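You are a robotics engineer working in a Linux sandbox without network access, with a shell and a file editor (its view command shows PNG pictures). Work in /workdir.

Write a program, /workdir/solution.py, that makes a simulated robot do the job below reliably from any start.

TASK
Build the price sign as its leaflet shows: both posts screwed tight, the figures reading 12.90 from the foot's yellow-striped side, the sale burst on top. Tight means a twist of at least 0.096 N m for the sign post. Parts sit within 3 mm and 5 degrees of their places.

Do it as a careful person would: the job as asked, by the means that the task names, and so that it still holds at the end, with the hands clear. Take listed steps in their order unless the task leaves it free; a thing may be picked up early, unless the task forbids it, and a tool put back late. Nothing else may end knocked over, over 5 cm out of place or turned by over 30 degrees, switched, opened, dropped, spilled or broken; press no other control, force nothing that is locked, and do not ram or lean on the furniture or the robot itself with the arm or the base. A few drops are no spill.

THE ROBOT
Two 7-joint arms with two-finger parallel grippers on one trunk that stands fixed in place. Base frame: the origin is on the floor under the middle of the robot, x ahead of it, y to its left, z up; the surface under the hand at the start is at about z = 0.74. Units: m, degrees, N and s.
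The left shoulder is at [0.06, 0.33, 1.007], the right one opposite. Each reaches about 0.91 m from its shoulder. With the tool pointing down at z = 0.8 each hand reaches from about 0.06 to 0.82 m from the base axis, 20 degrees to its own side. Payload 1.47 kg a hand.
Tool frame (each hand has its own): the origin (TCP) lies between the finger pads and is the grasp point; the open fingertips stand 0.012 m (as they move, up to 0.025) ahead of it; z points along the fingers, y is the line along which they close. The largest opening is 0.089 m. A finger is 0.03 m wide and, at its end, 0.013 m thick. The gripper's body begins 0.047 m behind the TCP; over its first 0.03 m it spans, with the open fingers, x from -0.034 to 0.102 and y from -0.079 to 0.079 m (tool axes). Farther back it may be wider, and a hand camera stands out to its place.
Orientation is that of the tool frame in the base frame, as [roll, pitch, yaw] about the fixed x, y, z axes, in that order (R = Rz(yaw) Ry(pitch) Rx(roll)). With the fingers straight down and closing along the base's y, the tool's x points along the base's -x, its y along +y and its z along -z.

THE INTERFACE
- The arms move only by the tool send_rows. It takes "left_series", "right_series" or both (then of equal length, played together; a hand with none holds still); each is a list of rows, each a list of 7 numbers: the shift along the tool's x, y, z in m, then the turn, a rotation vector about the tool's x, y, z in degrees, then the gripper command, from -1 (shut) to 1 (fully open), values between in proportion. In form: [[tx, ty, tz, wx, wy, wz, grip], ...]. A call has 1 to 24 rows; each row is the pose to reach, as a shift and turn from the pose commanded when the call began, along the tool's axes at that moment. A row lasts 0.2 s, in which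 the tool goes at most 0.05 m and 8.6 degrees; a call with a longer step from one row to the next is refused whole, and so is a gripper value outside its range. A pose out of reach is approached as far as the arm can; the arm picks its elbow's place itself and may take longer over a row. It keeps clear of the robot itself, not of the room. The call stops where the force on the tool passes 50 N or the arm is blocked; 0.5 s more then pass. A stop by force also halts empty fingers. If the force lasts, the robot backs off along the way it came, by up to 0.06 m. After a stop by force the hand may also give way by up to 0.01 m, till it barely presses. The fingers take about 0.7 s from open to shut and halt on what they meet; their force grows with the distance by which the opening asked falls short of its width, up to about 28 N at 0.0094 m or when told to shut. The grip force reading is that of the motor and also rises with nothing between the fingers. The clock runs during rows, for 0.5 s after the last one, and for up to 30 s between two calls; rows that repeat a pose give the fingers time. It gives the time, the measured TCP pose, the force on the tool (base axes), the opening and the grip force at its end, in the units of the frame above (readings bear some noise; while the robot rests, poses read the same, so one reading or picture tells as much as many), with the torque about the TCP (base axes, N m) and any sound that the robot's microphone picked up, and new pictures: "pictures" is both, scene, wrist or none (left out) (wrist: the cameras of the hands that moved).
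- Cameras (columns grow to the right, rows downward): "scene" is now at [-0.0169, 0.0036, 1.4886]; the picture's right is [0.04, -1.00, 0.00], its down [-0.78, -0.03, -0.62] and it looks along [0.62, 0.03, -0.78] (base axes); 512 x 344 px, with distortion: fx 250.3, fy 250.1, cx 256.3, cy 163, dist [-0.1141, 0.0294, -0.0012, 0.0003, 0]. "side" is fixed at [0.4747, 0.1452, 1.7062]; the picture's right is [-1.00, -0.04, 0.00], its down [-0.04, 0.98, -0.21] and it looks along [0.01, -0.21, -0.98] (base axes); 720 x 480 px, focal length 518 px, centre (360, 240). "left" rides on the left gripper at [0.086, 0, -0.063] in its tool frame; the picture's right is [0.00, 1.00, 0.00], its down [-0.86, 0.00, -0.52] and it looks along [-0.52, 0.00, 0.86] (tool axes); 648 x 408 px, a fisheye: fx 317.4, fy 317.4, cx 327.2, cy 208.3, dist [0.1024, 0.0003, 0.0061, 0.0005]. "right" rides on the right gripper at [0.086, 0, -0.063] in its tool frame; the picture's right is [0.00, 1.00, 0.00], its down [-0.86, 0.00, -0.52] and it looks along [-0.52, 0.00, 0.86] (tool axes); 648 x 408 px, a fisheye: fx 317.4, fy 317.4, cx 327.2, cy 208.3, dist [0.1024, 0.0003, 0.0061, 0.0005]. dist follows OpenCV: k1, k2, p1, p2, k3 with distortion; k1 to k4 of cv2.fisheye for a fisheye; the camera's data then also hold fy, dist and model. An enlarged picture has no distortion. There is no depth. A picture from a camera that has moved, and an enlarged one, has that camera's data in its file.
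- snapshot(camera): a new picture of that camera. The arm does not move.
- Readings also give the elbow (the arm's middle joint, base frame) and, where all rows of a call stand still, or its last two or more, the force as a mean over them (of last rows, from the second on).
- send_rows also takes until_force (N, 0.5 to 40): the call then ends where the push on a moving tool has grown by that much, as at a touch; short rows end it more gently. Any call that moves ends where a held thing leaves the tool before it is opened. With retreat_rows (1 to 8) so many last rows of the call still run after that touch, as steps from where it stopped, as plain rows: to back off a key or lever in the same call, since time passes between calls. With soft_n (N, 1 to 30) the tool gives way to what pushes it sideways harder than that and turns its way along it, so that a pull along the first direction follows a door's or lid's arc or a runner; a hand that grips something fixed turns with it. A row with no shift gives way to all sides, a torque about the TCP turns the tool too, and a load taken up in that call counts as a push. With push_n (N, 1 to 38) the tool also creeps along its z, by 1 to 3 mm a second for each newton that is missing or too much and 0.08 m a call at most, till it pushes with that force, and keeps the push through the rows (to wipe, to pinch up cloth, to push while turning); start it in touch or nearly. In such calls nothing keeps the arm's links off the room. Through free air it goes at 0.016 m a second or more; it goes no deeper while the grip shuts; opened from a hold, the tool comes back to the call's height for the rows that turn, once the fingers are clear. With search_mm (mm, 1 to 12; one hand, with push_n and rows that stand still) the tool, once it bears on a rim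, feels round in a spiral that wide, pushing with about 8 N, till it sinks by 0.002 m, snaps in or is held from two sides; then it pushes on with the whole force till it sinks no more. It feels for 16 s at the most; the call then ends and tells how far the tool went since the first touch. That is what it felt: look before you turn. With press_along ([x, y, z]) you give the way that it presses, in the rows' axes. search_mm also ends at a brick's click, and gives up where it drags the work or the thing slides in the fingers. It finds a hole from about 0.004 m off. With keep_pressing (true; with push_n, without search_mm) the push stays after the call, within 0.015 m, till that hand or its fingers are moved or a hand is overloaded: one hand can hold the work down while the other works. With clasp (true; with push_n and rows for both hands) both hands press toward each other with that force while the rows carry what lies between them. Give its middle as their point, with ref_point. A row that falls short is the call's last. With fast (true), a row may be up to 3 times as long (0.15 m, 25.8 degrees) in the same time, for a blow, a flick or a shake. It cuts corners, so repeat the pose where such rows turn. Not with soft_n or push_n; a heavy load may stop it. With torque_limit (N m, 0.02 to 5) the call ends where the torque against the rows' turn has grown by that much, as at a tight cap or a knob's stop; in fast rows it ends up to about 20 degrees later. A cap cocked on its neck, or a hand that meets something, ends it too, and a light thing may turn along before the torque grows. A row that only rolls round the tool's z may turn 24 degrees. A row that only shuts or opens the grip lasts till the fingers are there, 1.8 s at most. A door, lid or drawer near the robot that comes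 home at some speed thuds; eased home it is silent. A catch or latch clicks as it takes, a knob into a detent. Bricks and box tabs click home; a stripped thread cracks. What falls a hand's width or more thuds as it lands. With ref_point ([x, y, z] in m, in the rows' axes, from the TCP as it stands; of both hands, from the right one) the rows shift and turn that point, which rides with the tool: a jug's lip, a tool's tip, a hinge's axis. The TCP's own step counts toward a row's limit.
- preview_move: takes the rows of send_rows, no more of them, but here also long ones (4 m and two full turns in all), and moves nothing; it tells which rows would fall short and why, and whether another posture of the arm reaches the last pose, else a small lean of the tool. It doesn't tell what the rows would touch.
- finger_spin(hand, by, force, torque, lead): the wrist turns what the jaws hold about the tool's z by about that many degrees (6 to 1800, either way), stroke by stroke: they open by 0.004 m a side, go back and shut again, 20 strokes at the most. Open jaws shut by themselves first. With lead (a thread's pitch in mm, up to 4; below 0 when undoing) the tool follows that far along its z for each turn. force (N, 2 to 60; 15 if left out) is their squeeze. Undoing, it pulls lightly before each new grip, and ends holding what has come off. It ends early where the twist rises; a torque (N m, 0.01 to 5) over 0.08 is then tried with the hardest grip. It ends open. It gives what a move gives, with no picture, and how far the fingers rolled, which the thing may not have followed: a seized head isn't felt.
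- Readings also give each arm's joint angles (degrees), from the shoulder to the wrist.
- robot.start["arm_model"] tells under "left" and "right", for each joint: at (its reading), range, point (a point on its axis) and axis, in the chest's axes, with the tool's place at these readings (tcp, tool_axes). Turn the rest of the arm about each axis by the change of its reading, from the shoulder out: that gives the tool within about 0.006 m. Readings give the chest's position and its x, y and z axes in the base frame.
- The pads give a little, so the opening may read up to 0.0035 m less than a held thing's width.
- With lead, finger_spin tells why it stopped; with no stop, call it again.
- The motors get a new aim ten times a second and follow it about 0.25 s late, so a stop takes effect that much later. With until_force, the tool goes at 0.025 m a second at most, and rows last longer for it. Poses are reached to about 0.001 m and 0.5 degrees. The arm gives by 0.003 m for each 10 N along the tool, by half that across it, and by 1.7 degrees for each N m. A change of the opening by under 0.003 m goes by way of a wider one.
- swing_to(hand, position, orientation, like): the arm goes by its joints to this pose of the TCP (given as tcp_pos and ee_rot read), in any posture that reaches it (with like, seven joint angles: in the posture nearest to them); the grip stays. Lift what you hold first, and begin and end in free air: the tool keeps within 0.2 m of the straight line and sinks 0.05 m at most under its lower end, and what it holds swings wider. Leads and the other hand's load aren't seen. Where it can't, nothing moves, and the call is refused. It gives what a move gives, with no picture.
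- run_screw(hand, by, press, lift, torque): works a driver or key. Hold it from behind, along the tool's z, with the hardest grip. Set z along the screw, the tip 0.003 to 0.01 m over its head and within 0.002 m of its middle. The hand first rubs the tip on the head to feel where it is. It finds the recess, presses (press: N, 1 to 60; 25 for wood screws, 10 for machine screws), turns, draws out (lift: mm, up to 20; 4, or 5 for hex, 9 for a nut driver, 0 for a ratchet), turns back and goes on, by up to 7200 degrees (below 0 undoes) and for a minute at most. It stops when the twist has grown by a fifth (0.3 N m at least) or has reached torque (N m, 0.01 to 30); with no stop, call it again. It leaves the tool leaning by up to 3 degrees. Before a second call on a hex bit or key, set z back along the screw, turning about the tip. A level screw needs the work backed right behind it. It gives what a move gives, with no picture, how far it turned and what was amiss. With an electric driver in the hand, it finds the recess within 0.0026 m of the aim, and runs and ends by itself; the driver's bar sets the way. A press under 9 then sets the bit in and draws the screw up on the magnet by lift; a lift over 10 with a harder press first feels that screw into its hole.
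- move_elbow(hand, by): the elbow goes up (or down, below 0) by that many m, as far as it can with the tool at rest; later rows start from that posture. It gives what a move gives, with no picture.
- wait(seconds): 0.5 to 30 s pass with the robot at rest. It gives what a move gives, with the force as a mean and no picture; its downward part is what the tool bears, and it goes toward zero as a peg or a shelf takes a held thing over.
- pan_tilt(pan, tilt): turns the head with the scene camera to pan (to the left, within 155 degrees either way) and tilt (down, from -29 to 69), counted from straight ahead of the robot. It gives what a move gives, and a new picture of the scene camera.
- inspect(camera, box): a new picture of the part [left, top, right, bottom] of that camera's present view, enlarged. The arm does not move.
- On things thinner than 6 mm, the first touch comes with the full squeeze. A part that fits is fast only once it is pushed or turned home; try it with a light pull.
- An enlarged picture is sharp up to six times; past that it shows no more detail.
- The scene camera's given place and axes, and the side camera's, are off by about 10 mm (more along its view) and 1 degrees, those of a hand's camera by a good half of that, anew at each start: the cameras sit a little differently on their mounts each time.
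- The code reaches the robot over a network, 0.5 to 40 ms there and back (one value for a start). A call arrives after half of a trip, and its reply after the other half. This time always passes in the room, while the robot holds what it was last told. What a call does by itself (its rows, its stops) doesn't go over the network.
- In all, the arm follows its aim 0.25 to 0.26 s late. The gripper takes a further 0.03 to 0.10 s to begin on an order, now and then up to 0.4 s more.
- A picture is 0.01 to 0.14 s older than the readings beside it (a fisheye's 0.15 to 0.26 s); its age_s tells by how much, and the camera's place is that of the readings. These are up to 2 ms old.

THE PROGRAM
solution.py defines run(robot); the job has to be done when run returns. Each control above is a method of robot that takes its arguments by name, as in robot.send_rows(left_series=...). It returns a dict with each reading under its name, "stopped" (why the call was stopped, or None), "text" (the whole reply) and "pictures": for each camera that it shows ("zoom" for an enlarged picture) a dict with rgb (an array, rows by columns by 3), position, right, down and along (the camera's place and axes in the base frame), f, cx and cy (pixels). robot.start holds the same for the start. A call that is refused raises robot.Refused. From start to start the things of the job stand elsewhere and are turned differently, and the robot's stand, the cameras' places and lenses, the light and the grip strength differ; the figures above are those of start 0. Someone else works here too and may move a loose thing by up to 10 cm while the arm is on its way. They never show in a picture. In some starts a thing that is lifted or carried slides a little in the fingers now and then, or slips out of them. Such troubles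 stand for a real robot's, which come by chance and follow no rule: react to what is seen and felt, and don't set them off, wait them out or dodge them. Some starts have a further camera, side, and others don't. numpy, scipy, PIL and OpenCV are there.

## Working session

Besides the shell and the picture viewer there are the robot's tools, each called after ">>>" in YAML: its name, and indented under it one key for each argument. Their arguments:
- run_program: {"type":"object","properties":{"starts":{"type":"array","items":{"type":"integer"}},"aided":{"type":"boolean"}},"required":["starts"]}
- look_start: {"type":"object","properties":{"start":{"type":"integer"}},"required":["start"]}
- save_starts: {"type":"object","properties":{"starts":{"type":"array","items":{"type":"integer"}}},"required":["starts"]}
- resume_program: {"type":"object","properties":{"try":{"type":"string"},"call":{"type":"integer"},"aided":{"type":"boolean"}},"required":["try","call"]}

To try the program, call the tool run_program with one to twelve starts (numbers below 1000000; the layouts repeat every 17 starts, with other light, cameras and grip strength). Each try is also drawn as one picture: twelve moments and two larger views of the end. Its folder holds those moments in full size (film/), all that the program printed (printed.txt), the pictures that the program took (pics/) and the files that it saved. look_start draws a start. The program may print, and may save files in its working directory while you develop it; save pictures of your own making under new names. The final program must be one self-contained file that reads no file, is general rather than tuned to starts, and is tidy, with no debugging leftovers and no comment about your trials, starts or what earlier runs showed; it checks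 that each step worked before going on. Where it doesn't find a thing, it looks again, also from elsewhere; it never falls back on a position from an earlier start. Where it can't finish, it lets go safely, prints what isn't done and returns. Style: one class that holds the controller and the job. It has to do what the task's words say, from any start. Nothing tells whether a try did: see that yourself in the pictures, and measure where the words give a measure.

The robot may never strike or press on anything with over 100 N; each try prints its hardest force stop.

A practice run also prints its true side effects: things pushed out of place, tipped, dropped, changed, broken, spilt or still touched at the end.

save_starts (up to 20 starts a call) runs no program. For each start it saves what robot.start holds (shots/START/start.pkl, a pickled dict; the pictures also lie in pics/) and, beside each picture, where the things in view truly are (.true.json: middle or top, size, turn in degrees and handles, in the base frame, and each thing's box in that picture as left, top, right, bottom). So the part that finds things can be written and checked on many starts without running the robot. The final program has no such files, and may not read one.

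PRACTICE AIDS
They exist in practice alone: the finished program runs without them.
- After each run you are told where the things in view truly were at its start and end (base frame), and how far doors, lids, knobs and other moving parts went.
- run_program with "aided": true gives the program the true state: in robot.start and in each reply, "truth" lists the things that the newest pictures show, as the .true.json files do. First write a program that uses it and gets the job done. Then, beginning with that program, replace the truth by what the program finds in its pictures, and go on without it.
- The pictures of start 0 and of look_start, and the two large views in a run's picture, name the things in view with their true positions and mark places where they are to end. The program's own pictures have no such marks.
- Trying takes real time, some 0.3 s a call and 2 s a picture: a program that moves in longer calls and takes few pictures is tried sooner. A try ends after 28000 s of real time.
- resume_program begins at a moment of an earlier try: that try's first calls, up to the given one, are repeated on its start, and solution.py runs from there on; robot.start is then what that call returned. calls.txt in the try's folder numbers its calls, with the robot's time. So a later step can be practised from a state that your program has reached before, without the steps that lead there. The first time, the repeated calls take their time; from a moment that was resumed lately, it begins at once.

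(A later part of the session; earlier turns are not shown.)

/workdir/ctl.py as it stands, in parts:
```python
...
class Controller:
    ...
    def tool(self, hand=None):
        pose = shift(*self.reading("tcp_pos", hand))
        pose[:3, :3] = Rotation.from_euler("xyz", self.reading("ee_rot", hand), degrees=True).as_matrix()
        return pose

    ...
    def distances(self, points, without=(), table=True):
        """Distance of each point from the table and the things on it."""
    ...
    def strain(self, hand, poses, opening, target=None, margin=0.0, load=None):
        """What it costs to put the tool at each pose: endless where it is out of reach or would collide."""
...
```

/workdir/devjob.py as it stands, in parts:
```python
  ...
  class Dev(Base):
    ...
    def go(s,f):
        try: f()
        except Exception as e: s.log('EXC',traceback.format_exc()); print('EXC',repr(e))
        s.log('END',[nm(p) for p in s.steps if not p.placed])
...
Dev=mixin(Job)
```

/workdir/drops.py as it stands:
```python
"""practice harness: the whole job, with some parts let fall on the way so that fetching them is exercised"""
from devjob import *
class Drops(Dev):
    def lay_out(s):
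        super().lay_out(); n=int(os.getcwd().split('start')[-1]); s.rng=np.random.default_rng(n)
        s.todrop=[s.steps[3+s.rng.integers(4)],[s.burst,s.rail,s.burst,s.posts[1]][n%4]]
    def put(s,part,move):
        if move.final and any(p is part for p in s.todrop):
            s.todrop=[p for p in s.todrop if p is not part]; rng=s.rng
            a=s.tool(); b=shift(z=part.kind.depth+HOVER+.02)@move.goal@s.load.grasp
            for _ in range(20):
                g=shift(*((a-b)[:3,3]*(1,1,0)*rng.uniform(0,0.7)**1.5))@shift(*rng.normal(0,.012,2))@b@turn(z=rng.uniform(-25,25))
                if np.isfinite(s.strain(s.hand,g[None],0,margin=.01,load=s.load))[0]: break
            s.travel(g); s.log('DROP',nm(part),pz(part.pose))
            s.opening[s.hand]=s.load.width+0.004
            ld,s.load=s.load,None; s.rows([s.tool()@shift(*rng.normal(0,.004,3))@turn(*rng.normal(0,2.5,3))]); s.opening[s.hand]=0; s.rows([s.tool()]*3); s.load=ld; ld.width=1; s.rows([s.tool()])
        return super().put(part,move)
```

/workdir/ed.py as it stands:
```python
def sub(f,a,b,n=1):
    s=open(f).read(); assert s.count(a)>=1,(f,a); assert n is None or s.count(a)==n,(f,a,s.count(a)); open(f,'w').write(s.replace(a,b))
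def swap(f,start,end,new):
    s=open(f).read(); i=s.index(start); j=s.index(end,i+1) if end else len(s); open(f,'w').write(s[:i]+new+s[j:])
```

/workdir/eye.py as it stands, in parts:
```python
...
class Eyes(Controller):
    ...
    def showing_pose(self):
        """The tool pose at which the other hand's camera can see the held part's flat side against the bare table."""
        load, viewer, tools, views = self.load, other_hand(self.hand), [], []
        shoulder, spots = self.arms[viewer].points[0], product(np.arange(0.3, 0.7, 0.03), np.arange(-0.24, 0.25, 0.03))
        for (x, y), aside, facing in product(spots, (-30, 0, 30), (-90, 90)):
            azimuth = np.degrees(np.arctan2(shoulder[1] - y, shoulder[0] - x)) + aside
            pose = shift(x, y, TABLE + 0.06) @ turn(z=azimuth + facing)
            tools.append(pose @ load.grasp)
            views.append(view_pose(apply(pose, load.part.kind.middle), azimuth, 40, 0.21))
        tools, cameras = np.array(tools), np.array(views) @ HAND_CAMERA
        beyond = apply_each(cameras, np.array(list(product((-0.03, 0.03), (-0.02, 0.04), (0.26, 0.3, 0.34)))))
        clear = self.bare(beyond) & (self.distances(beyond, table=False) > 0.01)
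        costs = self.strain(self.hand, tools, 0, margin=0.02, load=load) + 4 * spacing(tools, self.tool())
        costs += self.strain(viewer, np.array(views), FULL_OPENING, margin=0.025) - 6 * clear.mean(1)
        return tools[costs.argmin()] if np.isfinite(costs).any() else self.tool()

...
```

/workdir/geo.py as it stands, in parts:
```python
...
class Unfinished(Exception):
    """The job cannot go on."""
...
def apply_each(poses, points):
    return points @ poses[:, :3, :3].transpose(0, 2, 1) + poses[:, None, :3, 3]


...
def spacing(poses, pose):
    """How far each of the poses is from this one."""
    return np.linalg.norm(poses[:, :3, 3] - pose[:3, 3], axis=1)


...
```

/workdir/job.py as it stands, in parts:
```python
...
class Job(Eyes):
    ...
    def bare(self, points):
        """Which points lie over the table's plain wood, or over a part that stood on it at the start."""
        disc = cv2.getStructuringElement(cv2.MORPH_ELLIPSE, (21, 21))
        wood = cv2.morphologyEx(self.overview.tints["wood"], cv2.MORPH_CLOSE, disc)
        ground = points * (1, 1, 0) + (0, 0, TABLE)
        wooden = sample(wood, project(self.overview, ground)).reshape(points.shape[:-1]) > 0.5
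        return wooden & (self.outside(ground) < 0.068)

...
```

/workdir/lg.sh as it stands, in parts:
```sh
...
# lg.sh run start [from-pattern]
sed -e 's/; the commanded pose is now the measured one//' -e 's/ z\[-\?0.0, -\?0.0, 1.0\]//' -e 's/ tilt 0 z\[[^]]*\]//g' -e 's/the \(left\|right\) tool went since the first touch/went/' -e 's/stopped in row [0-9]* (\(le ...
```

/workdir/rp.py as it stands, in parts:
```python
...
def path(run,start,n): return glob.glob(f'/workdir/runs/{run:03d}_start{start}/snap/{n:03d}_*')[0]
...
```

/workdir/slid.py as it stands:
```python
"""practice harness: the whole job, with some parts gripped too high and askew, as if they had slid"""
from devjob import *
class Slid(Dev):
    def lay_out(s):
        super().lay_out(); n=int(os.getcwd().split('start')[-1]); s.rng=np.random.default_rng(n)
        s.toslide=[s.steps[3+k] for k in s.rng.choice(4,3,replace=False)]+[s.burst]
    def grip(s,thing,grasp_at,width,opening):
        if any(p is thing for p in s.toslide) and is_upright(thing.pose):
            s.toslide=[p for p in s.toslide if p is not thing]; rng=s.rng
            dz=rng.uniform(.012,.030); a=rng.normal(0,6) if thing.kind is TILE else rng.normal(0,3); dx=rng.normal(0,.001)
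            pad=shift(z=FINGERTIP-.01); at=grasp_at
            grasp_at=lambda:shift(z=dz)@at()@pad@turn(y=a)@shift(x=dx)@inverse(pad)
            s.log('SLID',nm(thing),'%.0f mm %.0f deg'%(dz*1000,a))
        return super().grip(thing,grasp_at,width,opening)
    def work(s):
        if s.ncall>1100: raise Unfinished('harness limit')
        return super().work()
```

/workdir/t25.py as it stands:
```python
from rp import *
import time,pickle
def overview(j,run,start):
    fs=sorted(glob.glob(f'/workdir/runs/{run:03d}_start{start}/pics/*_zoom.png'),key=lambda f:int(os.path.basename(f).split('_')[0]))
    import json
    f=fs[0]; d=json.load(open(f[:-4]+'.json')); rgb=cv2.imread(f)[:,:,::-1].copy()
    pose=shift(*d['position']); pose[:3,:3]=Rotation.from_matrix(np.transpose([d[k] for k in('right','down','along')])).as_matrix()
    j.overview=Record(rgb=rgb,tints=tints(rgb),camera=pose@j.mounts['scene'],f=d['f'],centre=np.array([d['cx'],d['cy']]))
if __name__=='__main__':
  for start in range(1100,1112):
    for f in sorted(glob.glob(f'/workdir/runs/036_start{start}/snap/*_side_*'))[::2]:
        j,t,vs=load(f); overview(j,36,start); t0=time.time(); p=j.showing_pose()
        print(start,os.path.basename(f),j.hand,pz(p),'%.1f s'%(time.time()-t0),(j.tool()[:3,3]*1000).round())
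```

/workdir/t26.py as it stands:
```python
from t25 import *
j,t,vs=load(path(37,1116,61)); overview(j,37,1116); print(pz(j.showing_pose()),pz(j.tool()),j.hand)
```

```bash
cd /workdir && cat > e9.py <<'EOF'
from ed import *
sub('eye.py','''        tools, cameras = np.array(tools), np.array(views) @ HAND_CAMERA
        beyond = apply_each(cameras, np.array(list(product((-0.03, 0.03), (-0.02, 0.04), (0.26, 0.3, 0.34)))))
        clear = self.bare(beyond) & (self.distances(beyond, table=False) > 0.01)
        costs = self.strain(self.hand, tools, 0, margin=0.02, load=load) + 4 * spacing(tools, self.tool())
        costs += self.strain(viewer, np.array(views), FULL_OPENING, margin=0.025) - 6 * clear.mean(1)
''','''        tools, views = np.array(tools), np.array(views)
        sight = np.array(list(product((-0.03, 0.03), (-0.02, 0.04), np.arange(0.14, 0.4, 0.03))))
        points = apply_each(views @ HAND_CAMERA, sight)
        clear = (self.distances(points, table=False) > 0.01) & (self.bare(points) | (sight[:, 2] < 0.25))
        costs = self.strain(self.hand, tools, 0, margin=0.02, load=load) + 4 * spacing(tools, self.tool())
        costs += self.strain(viewer, views, FULL_OPENING, margin=0.025) - 12 * clear.mean(1)
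''')
EOF
PYTHONPATH=. python e9.py; python t26.py; python t25.py
```

```text
[517.9 155.9 924.7] yaw -15.0 z[0.77, -0.0, -0.64] [687.1 144.3 923.6] yaw -84.6 z[0.77, -0.0, -0.64] left
1100 030_side_tile1.pkl right [538.3 -44.4 859.5] yaw 83.1 z[0.59, 0.0, -0.81] 0.5 s [529. -52. 853.]
1100 054_side_tile0.pkl right [540.  -30.  866.1] yaw -96.9 z[0.0, -0.0, -1.0] 0.6 s [551.  96. 953.]
1101 021_side_tile1.pkl left [510.  -90.  851.8] yaw -91.9 z[-0.0, -0.0, -1.0] 0.7 s [524. 120. 939.]
1101 043_side_tile9.pkl left [510.  -90.  863.4] yaw 88.1 z[0.0, -0.0, -1.0] 0.6 s [597.  33. 951.]
1101 062_side_tile0.pkl left [510.  -89.9 857.9] yaw 88.1 z[0.0, 0.0, -1.0] 0.7 s [626.   0. 944.]
1101 072_side_burst.pkl right [507.   -1.3 915.8] yaw 23.8 z[0.26, -0.0, -0.97] 0.8 s [ 572.   62. 1012.]
1102 023_side_tile1.pkl left [540.  -29.9 867.2] yaw 92.0 z[-0.0, 0.0, -1.0] 0.7 s [548.  96. 954.]
1102 048_side_tile0.pkl left [600.1 -24.7 878.6] yaw -90.9 z[0.21, 0.0, -0.98] 0.7 s [697.  67. 965.]
1103 029_side_tile1.pkl left [540.    0.1 852.3] yaw 94.5 z[0.0, -0.0, -1.0] 0.7 s [598.  72. 939.]
1103 046_side_tile0.pkl left [659.9  30.1 867.5] yaw -29.1 z[0.0, 0.0, -1.0] 0.6 s [634. 225. 954.]
1104 026_side_tile1.pkl left [540.  -90.  861.1] yaw -93.4 z[-0.0, -0.0, -1.0] 0.5 s [535.  -4. 948.]
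1104 043_side_tile0.pkl right [ 685.1 -122.2  866.2] yaw 24.5 z[0.21, -0.0, -0.98] 0.5 s [686.  -8. 953.]
1104 051_side_burst.pkl right [ 669.2 -129.5  939.8] yaw 24.5 z[0.77, 0.0, -0.64] 0.5 s [ 802. -121.  942.]
1105 026_side_tile2.pkl right [510.  -29.9 861. ] yaw -98.7 z[-0.0, 0.0, -1.0] 0.5 s [554.  62. 949.]
1105 038_side_tile0.pkl right [420.   -0.1 867.6] yaw -102.5 z[-0.0, 0.0, -1.0] 0.5 s [444.  87. 954.]
1106 026_side_tile1.pkl left [570.    0.  852.3] yaw 92.9 z[0.0, -0.0, -1.0] 0.4 s [575. 122. 940.]
1106 046_side_tile0.pkl left [630.    5.2 869.4] yaw -89.9 z[0.21, 0.0, -0.98] 0.5 s [725. 101. 956.]
1107 035_side_tile9.pkl left [510.  -30.  863.5] yaw 93.7 z[-0.0, 0.0, -1.0] 0.6 s [642. 128. 950.]
1107 054_side_tile0.pkl left [600.  -29.9 875.5] yaw 89.0 z[-0.0, 0.0, -1.0] 0.6 s [677. 102. 962.]
1107 071_side_burst.pkl left [599.8  33.2 913.4] yaw -86.3 z[0.26, -0.0, -0.97] 0.8 s [ 612.  152. 1010.]
1108 021_side_tile1.pkl left [480.  180.  860.1] yaw -9.5 z[0.0, 0.0, -1.0] 0.5 s [571. 166. 946.]
1108 041_side_tile2.pkl left [540.1 -54.9 856.4] yaw -90.7 z[0.21, -0.0, -0.98] 0.6 s [589. 130. 943.]
1108 051_side_tile9.pkl left [540.  -59.9 856.9] yaw 89.3 z[-0.0, 0.0, -1.0] 0.5 s [620.  64. 944.]
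1109 034_side_tile2.pkl right [630.   -5.1 869.9] yaw 89.9 z[0.21, 0.0, -0.98] 0.5 s [620.  96. 957.]
1109 067_side_burst.pkl left [594.7 202.3 921.8] yaw -76.6 z[0.77, -0.0, -0.64] 0.6 s [ 636.  100. 1018.]
1110 029_side_tile2.pkl right [569.1 -95.1 854. ] yaw 80.5 z[0.21, 0.0, -0.98] 0.4 s [643.  20. 940.]
1110 042_side_tile9.pkl left [570.  -90.  866.4] yaw 85.2 z[-0.0, -0.0, -1.0] 0.4 s [623.  89. 953.]
1110 074_side_burst.pkl left [494.4 124.2 933.3] yaw -15.0 z[0.64, -0.0, -0.77] 0.5 s [ 628.   73. 1030.]
```

```bash
cd /workdir && cat > both.py <<'EOF'
"""practice harness: parts let fall on the way, and one gripped too high and askew"""
from drops import *
from slid import Slid
class Both(Slid,Drops):
    def lay_out(s):
        super().lay_out()
        s.toslide=[p for p in s.toslide if not any(p is q for q in s.todrop)][-1:]
    def work(s):
        if s.ncall>1400: raise Unfinished('harness limit')
        return Dev.work(s)
EOF
cat > solution.py <<'EOF'
import sys; sys.path.insert(0,'/workdir')
from both import *
def run(robot):
    d=Both(robot); d.go(d.run)
EOF
python -c "import solution; print(solution.Both.__mro__)"
```

```text
(<class 'both.Both'>, <class 'slid.Slid'>, <class 'drops.Drops'>, <class 'devjob.mixin.<locals>.Dev'>, <class 'job.Job'>, <class 'eye.Eyes'>, <class 'ctl.Controller'>, <class 'object'>)
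```

>>> run_program:
  starts: [1124,1125,1126,1127,1128,1129,1130,1131,1132,1133,1134,1135]
  aided: true

```text
start 1124: the program ran to its end; ended at 1305 s after 809 calls; force stops 0; side effects: none; picture: runs/038_start1124/film.png
truly, at the start (base frame, m): sign foot middle [0.615, 0.15, 0.754], turned -38.0 degrees; figure rail middle [0.471, 0.038, 0.759], turned -49.0 degrees; figure one tile middle [0.412, -0.007, 0.776], turned -45.0 degrees; figure two tile middle [0.554, -0.149, 0.776], turned -45.0 degrees; figure nine tile middle [0.365, 0.04, 0.776], turned -45.0 degrees; figure zero tile middle [0.46, -0.054, 0.776], turned -45.0 degrees; sale burst middle [0.714, -0.029, 0.812], turned -45.0 degrees; sign post middle [0.401, 0.21, 0.789], turned -45.0 degrees; sign post middle [0.458, 0.267, 0.789], turned -45.0 degrees; figure seven tile middle [0.507, -0.102, 0.776], turned -45.0 degrees; figure five tile middle [0.318, 0.088, 0.776], turned -45.0 degrees
truly, at the end (base frame, m): sign foot middle [0.614, 0.15, 0.754], turned -37.0 degrees; figure rail middle [0.615, 0.15, 0.847], turned -37.0 degrees; figure one tile middle [0.553, 0.197, 0.87], turned -36.0 degrees; figure two tile middle [0.587, 0.169, 0.87], turned -37.0 degrees; figure nine tile middle [0.641, 0.129, 0.87], turned -37.0 degrees; figure zero tile middle [0.676, 0.103, 0.87], turned -37.0 degrees; sale burst middle [0.616, 0.151, 0.907], turned 143.0 degrees; sign post middle [0.662, 0.114, 0.799], turned 118.0 degrees; sign post middle [0.566, 0.187, 0.799], turned -90.0 degrees; figure five tile middle [0.318, 0.088, 0.776], turned -45.0 degrees
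truly, parts that move: pink tray left inner wall turns from 90 (shut) to 0 (open) degrees: 0 at the start, 0 to 0 on the way, 0 at the end; pink tray left wall top turns from 90 (shut) to 0 (open) degrees: 0 at the start, 0 to 0 on the way, 0 at the end; pink tray left outer wall turns from 90 (shut) to 0 (open) degrees: 0 at the start, 0 to 0 on the way, 0 at the end; pink tray left front ear turns from 90 (shut) to 0 (open) degrees: 0 at the start, 0 to 0 on the way, 0 at the end; pink tray left back ear turns from 90 (shut) to 0 (open) degrees: 0 at the start, 0 to 0 on the way, 0 at the end
The sign is built.

start 1125: the program ran to its end; ended at 1262 s after 807 calls; force stops 0; side effects: none; picture: runs/038_start1125/film.png
truly, at the start (base frame, m): sign foot middle [0.606, 0.095, 0.754], turned -64.0 degrees; figure rail middle [0.635, -0.127, 0.759], turned 125.0 degrees; figure one tile middle [0.448, -0.042, 0.776], turned -45.0 degrees; figure two tile middle [0.59, -0.184, 0.776], turned -45.0 degrees; figure nine tile middle [0.4, 0.005, 0.776], turned -45.0 degrees; figure zero tile middle [0.495, -0.09, 0.776], turned -45.0 degrees; sale burst middle [0.749, -0.064, 0.812], turned -45.0 degrees; sign post middle [0.436, 0.175, 0.789], turned -45.0 degrees; sign post middle [0.493, 0.231, 0.789], turned -45.0 degrees; figure seven tile middle [0.542, -0.137, 0.776], turned -45.0 degrees; figure five tile middle [0.353, 0.052, 0.776], turned -45.0 degrees; price sign leaflet middle [0.761, 0.265, 0.873], turned -45.0 degrees
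truly, at the end (base frame, m): sign foot middle [0.605, 0.095, 0.754], turned -64.0 degrees; figure rail middle [0.606, 0.095, 0.847], turned -64.0 degrees; figure one tile middle [0.572, 0.165, 0.87], turned -64.0 degrees; figure two tile middle [0.591, 0.125, 0.87], turned -65.0 degrees; figure nine tile middle [0.62, 0.064, 0.87], turned -64.0 degrees; figure zero tile middle [0.639, 0.024, 0.87], turned -64.0 degrees; sale burst middle [0.607, 0.095, 0.907], turned -64.0 degrees; sign post middle [0.631, 0.041, 0.799], turned -117.0 degrees; sign post middle [0.579, 0.149, 0.799], turned -118.0 degrees; figure five tile middle [0.353, 0.052, 0.776], turned -45.0 degrees
truly, parts that move: pink tray left inner wall turns from 90 (shut) to 0 (open) degrees: 0 at the start, 0 to 0 on the way, 0 at the end; pink tray left wall top turns from 90 (shut) to 0 (open) degrees: 0 at the start, 0 to 0 on the way, 0 at the end; pink tray left front ear turns from 90 (shut) to 0 (open) degrees: 0 at the start, 0 to 0 on the way, 0 at the end; pink tray left outer wall turns from 90 (shut) to 0 (open) degrees: 0 at the start, 0 to 0 on the way, 0 at the end; pink tray left back ear turns from 90 (shut) to 0 (open) degrees: 0 at the start, 0 to 0 on the way, 0 at the end
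The sign is built.

start 1126: the program ran to its end; ended at 2416 s after 1436 calls; force stops 0; side effects: none; picture: runs/038_start1126/film.png
truly, at the start (base frame, m): sign foot middle [0.709, 0.167, 0.754], turned -37.0 degrees; figure rail middle [0.699, -0.025, 0.759], turned -67.0 degrees; figure one tile middle [0.554, -0.007, 0.776], turned -45.0 degrees; figure two tile middle [0.696, -0.149, 0.776], turned -45.0 degrees; figure nine tile middle [0.506, 0.04, 0.776], turned -45.0 degrees; figure zero tile middle [0.601, -0.054, 0.776], turned -45.0 degrees; sale burst middle [0.855, -0.029, 0.812], turned -45.0 degrees; sign post middle [0.542, 0.21, 0.789], turned -45.0 degrees; sign post middle [0.599, 0.267, 0.789], turned -45.0 degrees; figure seven tile middle [0.648, -0.102, 0.776], turned -45.0 degrees; figure five tile middle [0.459, 0.088, 0.776], turned -45.0 degrees
truly, at the end (base frame, m): sign foot middle [0.655, 0.103, 0.754], turned 9.0 degrees; figure rail middle [0.655, 0.102, 0.847], turned 9.0 degrees; figure one tile middle [0.554, -0.007, 0.776], turned -45.0 degrees; figure two tile middle [0.696, -0.149, 0.776], turned -45.0 degrees; figure nine tile middle [0.506, 0.04, 0.776], turned -45.0 degrees; figure zero tile middle [0.601, -0.054, 0.776], turned -45.0 degrees; sale burst middle [0.855, -0.029, 0.812], turned -45.0 degrees; sign post middle [0.714, 0.112, 0.799], turned -79.0 degrees; sign post middle [0.596, 0.094, 0.799], turned -43.0 degrees
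truly, parts that move: pink tray left inner wall turns from 90 (shut) to 0 (open) degrees: 0 at the start, 0 to 0 on the way, 0 at the end; pink tray left wall top turns from 90 (shut) to 0 (open) degrees: 0 at the start, 0 to 0 on the way, 0 at the end; pink tray left front ear turns from 90 (shut) to 0 (open) degrees: 0 at the start, 0 to 0 on the way, 0 at the end; pink tray left outer wall turns from 90 (shut) to 0 (open) degrees: 0 at the start, 0 to 0 on the way, 0 at the end; pink tray left back ear turns from 90 (shut) to 0 (open) degrees: 0 at the start, 0 to 0 on the way, 0 at the end
Not done, because harness limit. Still to be fitted: tile 1, tile 2, tile 9, tile 0, burst.

start 1127: the program ran to its end; ended at 1293 s after 788 calls; force stops 0; side effects: none; picture: runs/038_start1127/film.png
truly, at the start (base frame, m): sign foot middle [0.633, 0.057, 0.754], turned 105.0 degrees; figure rail middle [0.537, -0.015, 0.759], turned 136.0 degrees; figure one tile middle [0.483, -0.078, 0.776], turned -45.0 degrees; figure two tile middle [0.625, -0.22, 0.776], turned -45.0 degrees; figure nine tile middle [0.436, -0.03, 0.776], turned -45.0 degrees; figure zero tile middle [0.53, -0.125, 0.776], turned -45.0 degrees; sale burst middle [0.784, -0.099, 0.812], turned -45.0 degrees; sign post middle [0.472, 0.139, 0.789], turned -45.0 degrees; sign post middle [0.528, 0.196, 0.789], turned -45.0 degrees; figure seven tile middle [0.578, -0.172, 0.776], turned -45.0 degrees; figure five tile middle [0.388, 0.017, 0.776], turned -45.0 degrees; price sign leaflet middle [0.842, 0.168, 0.873], turned -45.0 degrees
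truly, at the end (base frame, m): sign foot middle [0.633, 0.057, 0.754], turned 105.0 degrees; figure rail middle [0.633, 0.058, 0.847], turned -74.0 degrees; figure one tile middle [0.654, -0.017, 0.87], turned 106.0 degrees; figure two tile middle [0.642, 0.025, 0.87], turned 105.0 degrees; figure nine tile middle [0.624, 0.091, 0.87], turned 106.0 degrees; figure zero tile middle [0.612, 0.133, 0.87], turned 106.0 degrees; sale burst middle [0.633, 0.058, 0.907], turned -74.0 degrees; sign post middle [0.617, 0.115, 0.799], turned 142.0 degrees; sign post middle [0.649, -0.001, 0.799], turned -104.0 degrees
truly, parts that move: pink tray left inner wall turns from 90 (shut) to 0 (open) degrees: 0 at the start, 0 to 0 on the way, 0 at the end; pink tray left wall top turns from 90 (shut) to 0 (open) degrees: 0 at the start, 0 to 0 on the way, 0 at the end; pink tray left outer wall turns from 90 (shut) to 0 (open) degrees: 0 at the start, 0 to 0 on the way, 0 at the end; pink tray left front ear turns from 90 (shut) to 0 (open) degrees: 0 at the start, 0 to 0 on the way, 0 at the end; pink tray left back ear turns from 90 (shut) to 0 (open) degrees: 0 at the start, 0 to 0 on the way, 0 at the end
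The sign is built.

start 1128: the program ran to its end; ended at 667 s after 399 calls; force stops 0; side effects: sg rail on the floor; picture: runs/038_start1128/film.png
truly, at the start (base frame, m): sign foot middle [0.641, 0.114, 0.754], turned 104.0 degrees; figure rail middle [0.393, 0.205, 0.759], turned 51.0 degrees; figure one tile middle [0.518, 0.028, 0.776], turned -45.0 degrees; figure two tile middle [0.661, -0.114, 0.776], turned -45.0 degrees; figure nine tile middle [0.471, 0.076, 0.776], turned -45.0 degrees; figure zero tile middle [0.566, -0.019, 0.776], turned -45.0 degrees; sale burst middle [0.82, 0.007, 0.812], turned -45.0 degrees; sign post middle [0.507, 0.245, 0.789], turned -45.0 degrees; sign post middle [0.564, 0.302, 0.789], turned -45.0 degrees; figure five tile middle [0.424, 0.123, 0.776], turned -45.0 degrees; figure seven tile middle [0.613, -0.066, 0.776], turned -45.0 degrees
truly, at the end (base frame, m): sign foot middle [0.641, 0.114, 0.754], turned 104.0 degrees; figure rail middle [0.203, 0.173, 0.019], turned -33.0 degrees; figure one tile middle [0.518, 0.028, 0.776], turned -45.0 degrees; figure two tile middle [0.661, -0.114, 0.776], turned -45.0 degrees; figure nine tile middle [0.471, 0.076, 0.776], turned -45.0 degrees; figure zero tile middle [0.566, -0.019, 0.776], turned -45.0 degrees; sale burst middle [0.82, 0.007, 0.812], turned -45.0 degrees; sign post middle [0.626, 0.172, 0.799], turned -159.0 degrees; sign post middle [0.655, 0.056, 0.799], turned -69.0 degrees; figure five tile middle [0.424, 0.123, 0.776], turned -45.0 degrees
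truly, parts that move: pink tray left inner wall turns from 90 (shut) to 0 (open) degrees: 0 at the start, 0 to 0 on the way, 0 at the end; pink tray left wall top turns from 90 (shut) to 0 (open) degrees: 0 at the start, 0 to 0 on the way, 0 at the end; pink tray left front ear turns from 90 (shut) to 0 (open) degrees: 0 at the start, 0 to 0 on the way, 0 at the end; pink tray left outer wall turns from 90 (shut) to 0 (open) degrees: 0 at the start, 0 to 0 on the way, 0 at the end; pink tray left back ear turns from 90 (shut) to 0 (open) degrees: 0 at the start, 0 to 0 on the way, 0 at the end; pink tray front wall turns from 90 (shut) to 0 (open) degrees: 0 at the start, 0 to 0 on the way, 0 at the end
Not done, because the rail cannot be found. Still to be fitted: rail, tile 1, tile 2, tile 9, tile 0, burst.

start 1129: the program ran to its end; ended at 1388 s after 849 calls; force stops 0; side effects: none; picture: runs/038_start1129/film.png
truly, at the start (base frame, m): sign foot middle [0.676, 0.051, 0.754], turned -60.0 degrees; figure rail middle [0.551, -0.017, 0.759], turned -57.0 degrees; figure one tile middle [0.483, -0.078, 0.776], turned -45.0 degrees; figure two tile middle [0.625, -0.22, 0.776], turned -45.0 degrees; figure nine tile middle [0.436, -0.03, 0.776], turned -45.0 degrees; figure zero tile middle [0.53, -0.125, 0.776], turned -45.0 degrees; sale burst middle [0.784, -0.099, 0.812], turned -45.0 degrees; sign post middle [0.472, 0.139, 0.789], turned -45.0 degrees; sign post middle [0.528, 0.196, 0.789], turned -45.0 degrees; figure seven tile middle [0.578, -0.172, 0.776], turned -45.0 degrees; figure five tile middle [0.388, 0.017, 0.776], turned -45.0 degrees; price sign leaflet middle [0.824, 0.184, 0.873], turned -42.0 degrees
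truly, at the end (base frame, m): sign foot middle [0.648, 0.095, 0.754], turned -59.0 degrees; figure rail middle [0.648, 0.095, 0.847], turned -59.0 degrees; figure one tile middle [0.608, 0.162, 0.87], turned -59.0 degrees; figure two tile middle [0.631, 0.124, 0.87], turned -59.0 degrees; figure nine tile middle [0.665, 0.066, 0.87], turned -59.0 degrees; figure zero tile middle [0.687, 0.027, 0.87], turned -59.0 degrees; sale burst middle [0.649, 0.096, 0.907], turned -59.0 degrees; sign post middle [0.679, 0.044, 0.799], turned -111.0 degrees; sign post middle [0.617, 0.147, 0.799], turned -113.0 degrees
truly, parts that move: pink tray left inner wall turns from 90 (shut) to 0 (open) degrees: 0 at the start, 0 to 0 on the way, 0 at the end; pink tray left wall top turns from 90 (shut) to 0 (open) degrees: 0 at the start, 0 to 0 on the way, 0 at the end; pink tray left front ear turns from 90 (shut) to 0 (open) degrees: 0 at the start, 0 to 0 on the way, 0 at the end; pink tray left outer wall turns from 90 (shut) to 0 (open) degrees: 0 at the start, 0 to 0 on the way, 0 at the end; pink tray left back ear turns from 90 (shut) to 0 (open) degrees: 0 at the start, 0 to 0 on the way, 0 at the end
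The sign is built.

start 1130: the program ran to its end; ended at 1479 s after 859 calls; force stops 0; side effects: none; picture: runs/038_start1130/film.png
truly, at the start (base frame, m): sign foot middle [0.654, 0.106, 0.754], turned -41.0 degrees; figure rail middle [0.767, -0.195, 0.759], turned -134.0 degrees; figure one tile middle [0.518, -0.042, 0.776], turned -45.0 degrees; figure two tile middle [0.661, -0.184, 0.776], turned -45.0 degrees; figure nine tile middle [0.471, 0.005, 0.776], turned -45.0 degrees; figure zero tile middle [0.566, -0.09, 0.776], turned -45.0 degrees; sale burst middle [0.82, -0.064, 0.812], turned -45.0 degrees; sign post middle [0.507, 0.175, 0.789], turned -45.0 degrees; sign post middle [0.564, 0.231, 0.789], turned -45.0 degrees; figure five tile middle [0.424, 0.052, 0.776], turned -45.0 degrees; figure seven tile middle [0.613, -0.137, 0.776], turned -45.0 degrees
truly, at the end (base frame, m): sign foot middle [0.654, 0.106, 0.754], turned -41.0 degrees; figure rail middle [0.653, 0.106, 0.847], turned 139.0 degrees; figure one tile middle [0.594, 0.156, 0.87], turned -41.0 degrees; figure two tile middle [0.627, 0.127, 0.87], turned -41.0 degrees; figure nine tile middle [0.678, 0.083, 0.87], turned -41.0 degrees; figure zero tile middle [0.711, 0.053, 0.87], turned -41.0 degrees; sale burst middle [0.653, 0.106, 0.907], turned -41.0 degrees; sign post middle [0.699, 0.066, 0.799], turned 49.0 degrees; sign post middle [0.609, 0.145, 0.799], turned -94.0 degrees
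truly, parts that move: pink tray left inner wall turns from 90 (shut) to 0 (open) degrees: 0 at the start, 0 to 0 on the way, 0 at the end; pink tray left wall top turns from 90 (shut) to 0 (open) degrees: 0 at the start, 0 to 0 on the way, 0 at the end; pink tray left front ear turns from 90 (shut) to 0 (open) degrees: 0 at the start, 0 to 0 on the way, 0 at the end; pink tray left outer wall turns from 90 (shut) to 0 (open) degrees: 0 at the start, 0 to 0 on the way, 0 at the end; pink tray left back ear turns from 90 (shut) to 0 (open) degrees: 0 at the start, 0 to 0 on the way, 0 at the end; pink tray front wall turns from 90 (shut) to 0 (open) degrees: 0 at the start, 0 to 0 on the way, 0 at the end
The sign is built.

start 1131: the program ran to its end; ended at 1633 s after 1110 calls; force stops 0; side effects: none; picture: runs/038_start1131/film.png
truly, at the start (base frame, m): sign foot middle [0.52, 0.064, 0.754], turned 54.0 degrees; figure rail middle [0.708, -0.154, 0.759], turned -41.0 degrees; figure one tile middle [0.483, -0.078, 0.776], turned -45.0 degrees; figure two tile middle [0.625, -0.22, 0.776], turned -45.0 degrees; figure nine tile middle [0.436, -0.03, 0.776], turned -45.0 degrees; figure zero tile middle [0.53, -0.125, 0.776], turned -45.0 degrees; sale burst middle [0.784, -0.099, 0.812], turned -45.0 degrees; sign post middle [0.472, 0.139, 0.789], turned -45.0 degrees; sign post middle [0.528, 0.196, 0.789], turned -45.0 degrees; figure five tile middle [0.388, 0.017, 0.776], turned -45.0 degrees; figure seven tile middle [0.578, -0.172, 0.776], turned -45.0 degrees; price sign leaflet middle [0.753, 0.186, 0.873], turned -52.0 degrees
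truly, at the end (base frame, m): sign foot middle [0.52, 0.064, 0.754], turned 54.0 degrees; figure rail middle [0.52, 0.063, 0.847], turned 54.0 degrees; figure one tile middle [0.473, 0.001, 0.87], turned 54.0 degrees; figure two tile middle [0.501, 0.036, 0.87], turned 54.0 degrees; figure nine tile middle [0.54, 0.09, 0.87], turned 54.0 degrees; figure zero tile middle [0.566, 0.125, 0.87], turned 54.0 degrees; sale burst middle [0.519, 0.064, 0.907], turned 54.0 degrees; sign post middle [0.556, 0.112, 0.799], turned 53.0 degrees; sign post middle [0.485, 0.015, 0.799], turned 151.0 degrees
truly, parts that move: pink tray left inner wall turns from 90 (shut) to 0 (open) degrees: 0 at the start, 0 to 0 on the way, 0 at the end; pink tray left wall top turns from 90 (shut) to 0 (open) degrees: 0 at the start, 0 to 0 on the way, 0 at the end; pink tray left front ear turns from 90 (shut) to 0 (open) degrees: 0 at the start, 0 to 0 on the way, 0 at the end; pink tray left outer wall turns from 90 (shut) to 0 (open) degrees: 0 at the start, 0 to 0 on the way, 0 at the end; pink tray left back ear turns from 90 (shut) to 0 (open) degrees: 0 at the start, 0 to 0 on the way, 0 at the end; pink tray front wall turns from 90 (shut) to 0 (open) degrees: 0 at the start, 0 to 0 on the way, 0 at the end
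The sign is built.

start 1132: the program ran to its end; ended at 1583 s after 940 calls; force stops 0; side effects: none; picture: runs/038_start1132/film.png
truly, at the start (base frame, m): sign foot middle [0.646, 0.058, 0.754], turned -39.0 degrees; figure rail middle [0.615, -0.12, 0.759], turned -65.0 degrees; figure one tile middle [0.448, -0.113, 0.776], turned -45.0 degrees; figure two tile middle [0.59, -0.255, 0.776], turned -45.0 degrees; figure nine tile middle [0.4, -0.066, 0.776], turned -45.0 degrees; figure zero tile middle [0.495, -0.16, 0.776], turned -45.0 degrees; sale burst middle [0.749, -0.135, 0.812], turned -45.0 degrees; sign post middle [0.436, 0.104, 0.789], turned -45.0 degrees; sign post middle [0.493, 0.161, 0.789], turned -45.0 degrees; figure seven tile middle [0.542, -0.208, 0.776], turned -45.0 degrees; figure five tile middle [0.353, -0.018, 0.776], turned -45.0 degrees; price sign leaflet middle [0.778, 0.17, 0.873], turned -45.0 degrees
truly, at the end (base frame, m): sign foot middle [0.614, 0.057, 0.754], turned -27.0 degrees; figure rail middle [0.615, 0.057, 0.847], turned -27.0 degrees; figure one tile middle [0.545, 0.091, 0.87], turned -27.0 degrees; figure two tile middle [0.584, 0.072, 0.87], turned -27.0 degrees; figure nine tile middle [0.645, 0.041, 0.87], turned -27.0 degrees; figure zero tile middle [0.684, 0.022, 0.87], turned -26.0 degrees; sale burst middle [0.7, -0.009, 0.803], turned -18.0 degrees; sign post middle [0.668, 0.03, 0.799], turned 103.0 degrees; sign post middle [0.561, 0.084, 0.799], turned -79.0 degrees; figure seven tile middle [0.542, -0.208, 0.776], turned -45.0 degrees
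truly, parts that move: pink tray left inner wall turns from 90 (shut) to 0 (open) degrees: 0 at the start, 0 to 0 on the way, 0 at the end; pink tray left wall top turns from 90 (shut) to 0 (open) degrees: 0 at the start, 0 to 0 on the way, 0 at the end; pink tray left front ear turns from 90 (shut) to 0 (open) degrees: 0 at the start, 0 to 0 on the way, 0 at the end; pink tray left outer wall turns from 90 (shut) to 0 (open) degrees: 0 at the start, 0 to 0 on the way, 0 at the end; pink tray left back ear turns from 90 (shut) to 0 (open) degrees: 0 at the start, 0 to 0 on the way, 0 at the end; pink tray front wall turns from 90 (shut) to 0 (open) degrees: 0 at the start, 0 to 0 on the way, 0 at the end
Not done, because the burst cannot be found. Still to be fitted: burst.

start 1133: the program ran to its end; ended at 1271 s after 762 calls; force stops 0; side effects: none; picture: runs/038_start1133/film.png
truly, at the start (base frame, m): sign foot middle [0.689, 0.127, 0.754], turned 142.0 degrees; figure rail middle [0.645, 0.013, 0.759], turned 125.0 degrees; figure one tile middle [0.518, -0.042, 0.776], turned -45.0 degrees; figure two tile middle [0.661, -0.184, 0.776], turned -45.0 degrees; figure nine tile middle [0.471, 0.005, 0.776], turned -45.0 degrees; figure zero tile middle [0.566, -0.09, 0.776], turned -45.0 degrees; sale burst middle [0.82, -0.064, 0.812], turned -45.0 degrees; sign post middle [0.507, 0.175, 0.789], turned -45.0 degrees; sign post middle [0.564, 0.231, 0.789], turned -45.0 degrees; figure five tile middle [0.424, 0.052, 0.776], turned -45.0 degrees; figure seven tile middle [0.613, -0.137, 0.776], turned -45.0 degrees
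truly, at the end (base frame, m): sign foot middle [0.641, 0.106, 0.754], turned 110.0 degrees; figure rail middle [0.641, 0.106, 0.847], turned -69.0 degrees; figure one tile middle [0.668, 0.034, 0.87], turned 111.0 degrees; figure two tile middle [0.653, 0.075, 0.87], turned 110.0 degrees; figure nine tile middle [0.629, 0.138, 0.87], turned 111.0 degrees; figure zero tile middle [0.613, 0.18, 0.87], turned 111.0 degrees; sale burst middle [0.64, 0.106, 0.907], turned -69.0 degrees; sign post middle [0.62, 0.162, 0.799], turned -151.0 degrees; sign post middle [0.662, 0.05, 0.799], turned -156.0 degrees
truly, parts that move: pink tray left inner wall turns from 90 (shut) to 0 (open) degrees: 0 at the start, 0 to 0 on the way, 0 at the end; pink tray left wall top turns from 90 (shut) to 0 (open) degrees: 0 at the start, 0 to 0 on the way, 0 at the end; pink tray left front ear turns from 90 (shut) to 0 (open) degrees: 0 at the start, 0 to 0 on the way, 0 at the end; pink tray left outer wall turns from 90 (shut) to 0 (open) degrees: 0 at the start, 0 to 0 on the way, 0 at the end; pink tray left back ear turns from 90 (shut) to 0 (open) degrees: 0 at the start, 0 to 0 on the way, 0 at the end
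The sign is built.

start 1134: the program ran to its end; ended at 1708 s after 1045 calls; force stops 0; side effects: none; picture: runs/038_start1134/film.png
truly, at the start (base frame, m): sign foot middle [0.628, 0.076, 0.754], turned 165.0 degrees; figure rail middle [0.76, -0.141, 0.759], turned -73.0 degrees; figure one tile middle [0.518, -0.042, 0.776], turned -45.0 degrees; figure two tile middle [0.661, -0.184, 0.776], turned -45.0 degrees; figure nine tile middle [0.471, 0.005, 0.776], turned -45.0 degrees; figure zero tile middle [0.566, -0.09, 0.776], turned -45.0 degrees; sale burst middle [0.82, -0.064, 0.812], turned -45.0 degrees; sign post middle [0.507, 0.175, 0.789], turned -45.0 degrees; sign post middle [0.564, 0.231, 0.789], turned -45.0 degrees; figure five tile middle [0.424, 0.052, 0.776], turned -45.0 degrees; figure seven tile middle [0.613, -0.137, 0.776], turned -45.0 degrees
truly, at the end (base frame, m): sign foot middle [0.627, 0.076, 0.754], turned 165.0 degrees; figure rail middle [0.627, 0.076, 0.847], turned 165.0 degrees; figure one tile middle [0.702, 0.057, 0.87], turned 165.0 degrees; figure two tile middle [0.66, 0.069, 0.87], turned 165.0 degrees; figure nine tile middle [0.594, 0.085, 0.87], turned 165.0 degrees; figure zero tile middle [0.551, 0.097, 0.87], turned 165.0 degrees; sale burst middle [0.626, 0.075, 0.907], turned 165.0 degrees; sign post middle [0.57, 0.092, 0.799], turned 112.0 degrees; sign post middle [0.685, 0.06, 0.799], turned 111.0 degrees
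truly, parts that move: pink tray left inner wall turns from 90 (shut) to 0 (open) degrees: 0 at the start, 0 to 0 on the way, 0 at the end; pink tray left wall top turns from 90 (shut) to 0 (open) degrees: 0 at the start, 0 to 0 on the way, 0 at the end; pink tray left front ear turns from 90 (shut) to 0 (open) degrees: 0 at the start, 0 to 0 on the way, 0 at the end; pink tray left outer wall turns from 90 (shut) to 0 (open) degrees: 0 at the start, 0 to 0 on the way, 0 at the end; pink tray left back ear turns from 90 (shut) to 0 (open) degrees: 0 at the start, 0 to 0 on the way, 0 at the end; pink tray front wall turns from 90 (shut) to 0 (open) degrees: 0 at the start, 0 to 0 on the way, 0 at the end
The sign is built.

start 1135: the program ran to its end; ended at 1218 s after 759 calls; force stops 0; side effects: none; picture: runs/038_start1135/film.png
truly, at the start (base frame, m): sign foot middle [0.575, 0.06, 0.754], turned -50.0 degrees; figure rail middle [0.586, -0.132, 0.759], turned 144.0 degrees; figure one tile middle [0.412, -0.078, 0.776], turned -45.0 degrees; figure two tile middle [0.554, -0.22, 0.776], turned -45.0 degrees; figure nine tile middle [0.365, -0.03, 0.776], turned -45.0 degrees; figure zero tile middle [0.46, -0.125, 0.776], turned -45.0 degrees; sale burst middle [0.714, -0.099, 0.812], turned -45.0 degrees; sign post middle [0.401, 0.139, 0.789], turned -45.0 degrees; sign post middle [0.457, 0.196, 0.789], turned -45.0 degrees; figure five tile middle [0.318, 0.017, 0.776], turned -45.0 degrees; figure seven tile middle [0.507, -0.172, 0.776], turned -45.0 degrees; price sign leaflet middle [0.709, 0.204, 0.873], turned -36.0 degrees
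truly, at the end (base frame, m): sign foot middle [0.574, 0.06, 0.754], turned -50.0 degrees; figure rail middle [0.574, 0.059, 0.847], turned -50.0 degrees; figure one tile middle [0.523, 0.119, 0.87], turned -50.0 degrees; figure two tile middle [0.552, 0.085, 0.87], turned -50.0 degrees; figure nine tile middle [0.594, 0.032, 0.87], turned -50.0 degrees; figure zero tile middle [0.623, -0.002, 0.87], turned -50.0 degrees; sale burst middle [0.575, 0.06, 0.907], turned -49.0 degrees; sign post middle [0.613, 0.014, 0.799], turned 44.0 degrees; sign post middle [0.535, 0.106, 0.799], turned 46.0 degrees; figure seven tile middle [0.507, -0.172, 0.776], turned -45.0 degrees
truly, parts that move: pink tray left inner wall turns from 90 (shut) to 0 (open) degrees: 0 at the start, 0 to 0 on the way, 0 at the end; pink tray left wall top turns from 90 (shut) to 0 (open) degrees: 0 at the start, 0 to 0 on the way, 0 at the end; pink tray left outer wall turns from 90 (shut) to 0 (open) degrees: 0 at the start, 0 to 0 on the way, 0 at the end; pink tray left front ear turns from 90 (shut) to 0 (open) degrees: 0 at the start, 0 to 0 on the way, 0 at the end; pink tray left back ear turns from 90 (shut) to 0 (open) degrees: 0 at the start, 0 to 0 on the way, 0 at the end
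The sign is built.
```

```bash
cd /workdir; sed -e 's/; the commanded pose is now the measured one//' runs/038_start1128/log.txt | awk '/TAKE rail/{f=1} f' | cut -c1-190 | grep -v "likely rail \[\]" | head -40; echo; for f in runs/0[23]*/log.txt; do if grep -q "rail \[39[0-9].* 20[0-9]" $f; then echo $f $(grep -c "TAKE rail" $f) $(grep "MISHAP" $f | cut -d' ' -f5- | tr '\n' ';' | cut -c1-200); fi; done
```

```text
397 c210 [40] TAKE rail left cost 0.0 final firm lean 0
401 c213 [40]   route (0, 1, 0, 27)
401 c214 [41] conf 13 rail None share 0.96 moved 0.4 0.1 | err [0.1 0.1 0.5] 0.3 tilt 0 z[0.74, 0.779]
408 c219 [41]   shut 0.0116 [-0.4 -0.1  0.3]
411 c221 [41] MISHAP the rail slipped out of the fingers
411 c222 [41]   ! send_rows ['heard: thud']
417 c226 [41]   route (0, 1, 0, 21)
430 c249 [50]   route (0, 1, 0, 21)
435 c253 [50]   route (0, 1, 0, 43)
439 c256 [51]   route (0, 1, 0, 43)
439 c257 [55] exam 14 rail l False 3 share 0.00 [392.  204.4 740.7] yaw 51.2 z[-0.01, 0.0, 1.0] | err [ 143.  -127.7  741.2] 84.2 tilt 0 z[0.0, 0.039] <<<<<
446 c259 [56]   route (0, 1, 0, 137)
451 c262 [56]   route (0, 1, 0, 121)
454 c265 [57]   route (0, 1, 0, 121)
459 c268 [57]   route (0, 1, 0, 154)
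462 c271 [58]   route (0, 1, 0, 73)
466 c274 [58]   route (0, 1, 0, 73)
469 c277 [59]   route (0, 1, 0, 75)
472 c280 [59]   route (0, 1, 0, 75)
478 c283 [61]   route (0, 1, 0, 89)
484 c286 [61]   route (0, 1, 0, 59)
486 c289 [62]   route (0, 1, 0, 61)
492 c292 [62]   route (0, 1, 0, 76)
496 c295 [63]   route (0, 1, 0, 21)
499 c297 [64]   route (0, 1, 0, 21)
502 c300 [64]   route (0, 1, 0, 147)
507 c303 [65]   route (0, 1, 0, 21)
510 c305 [65]   route (0, 1, 0, 21)
513 c308 [65]   route (0, 1, 0, 24)
517 c311 [66]   route (0, 1, 0, 21)
521 c313 [66]   route (0, 1, 0, 21)
526 c316 [66]   route (0, 1, 0, 155)
531 c319 [67]   route (0, 1, 0, 21)
535 c321 [67]   route (0, 1, 0, 22)
541 c324 [67]   route (0, 1, 0, 39)
544 c327 [68]   route (0, 1, 0, 39)
550 c330 [68]   route (0, 1, 0, 41)
554 c333 [69]   route (0, 1, 0, 46)
563 c337 [69]   route (0, 1, 0.04, 23)
576 c342 [70]   route (0.12, 1, 0.12, 30)
```

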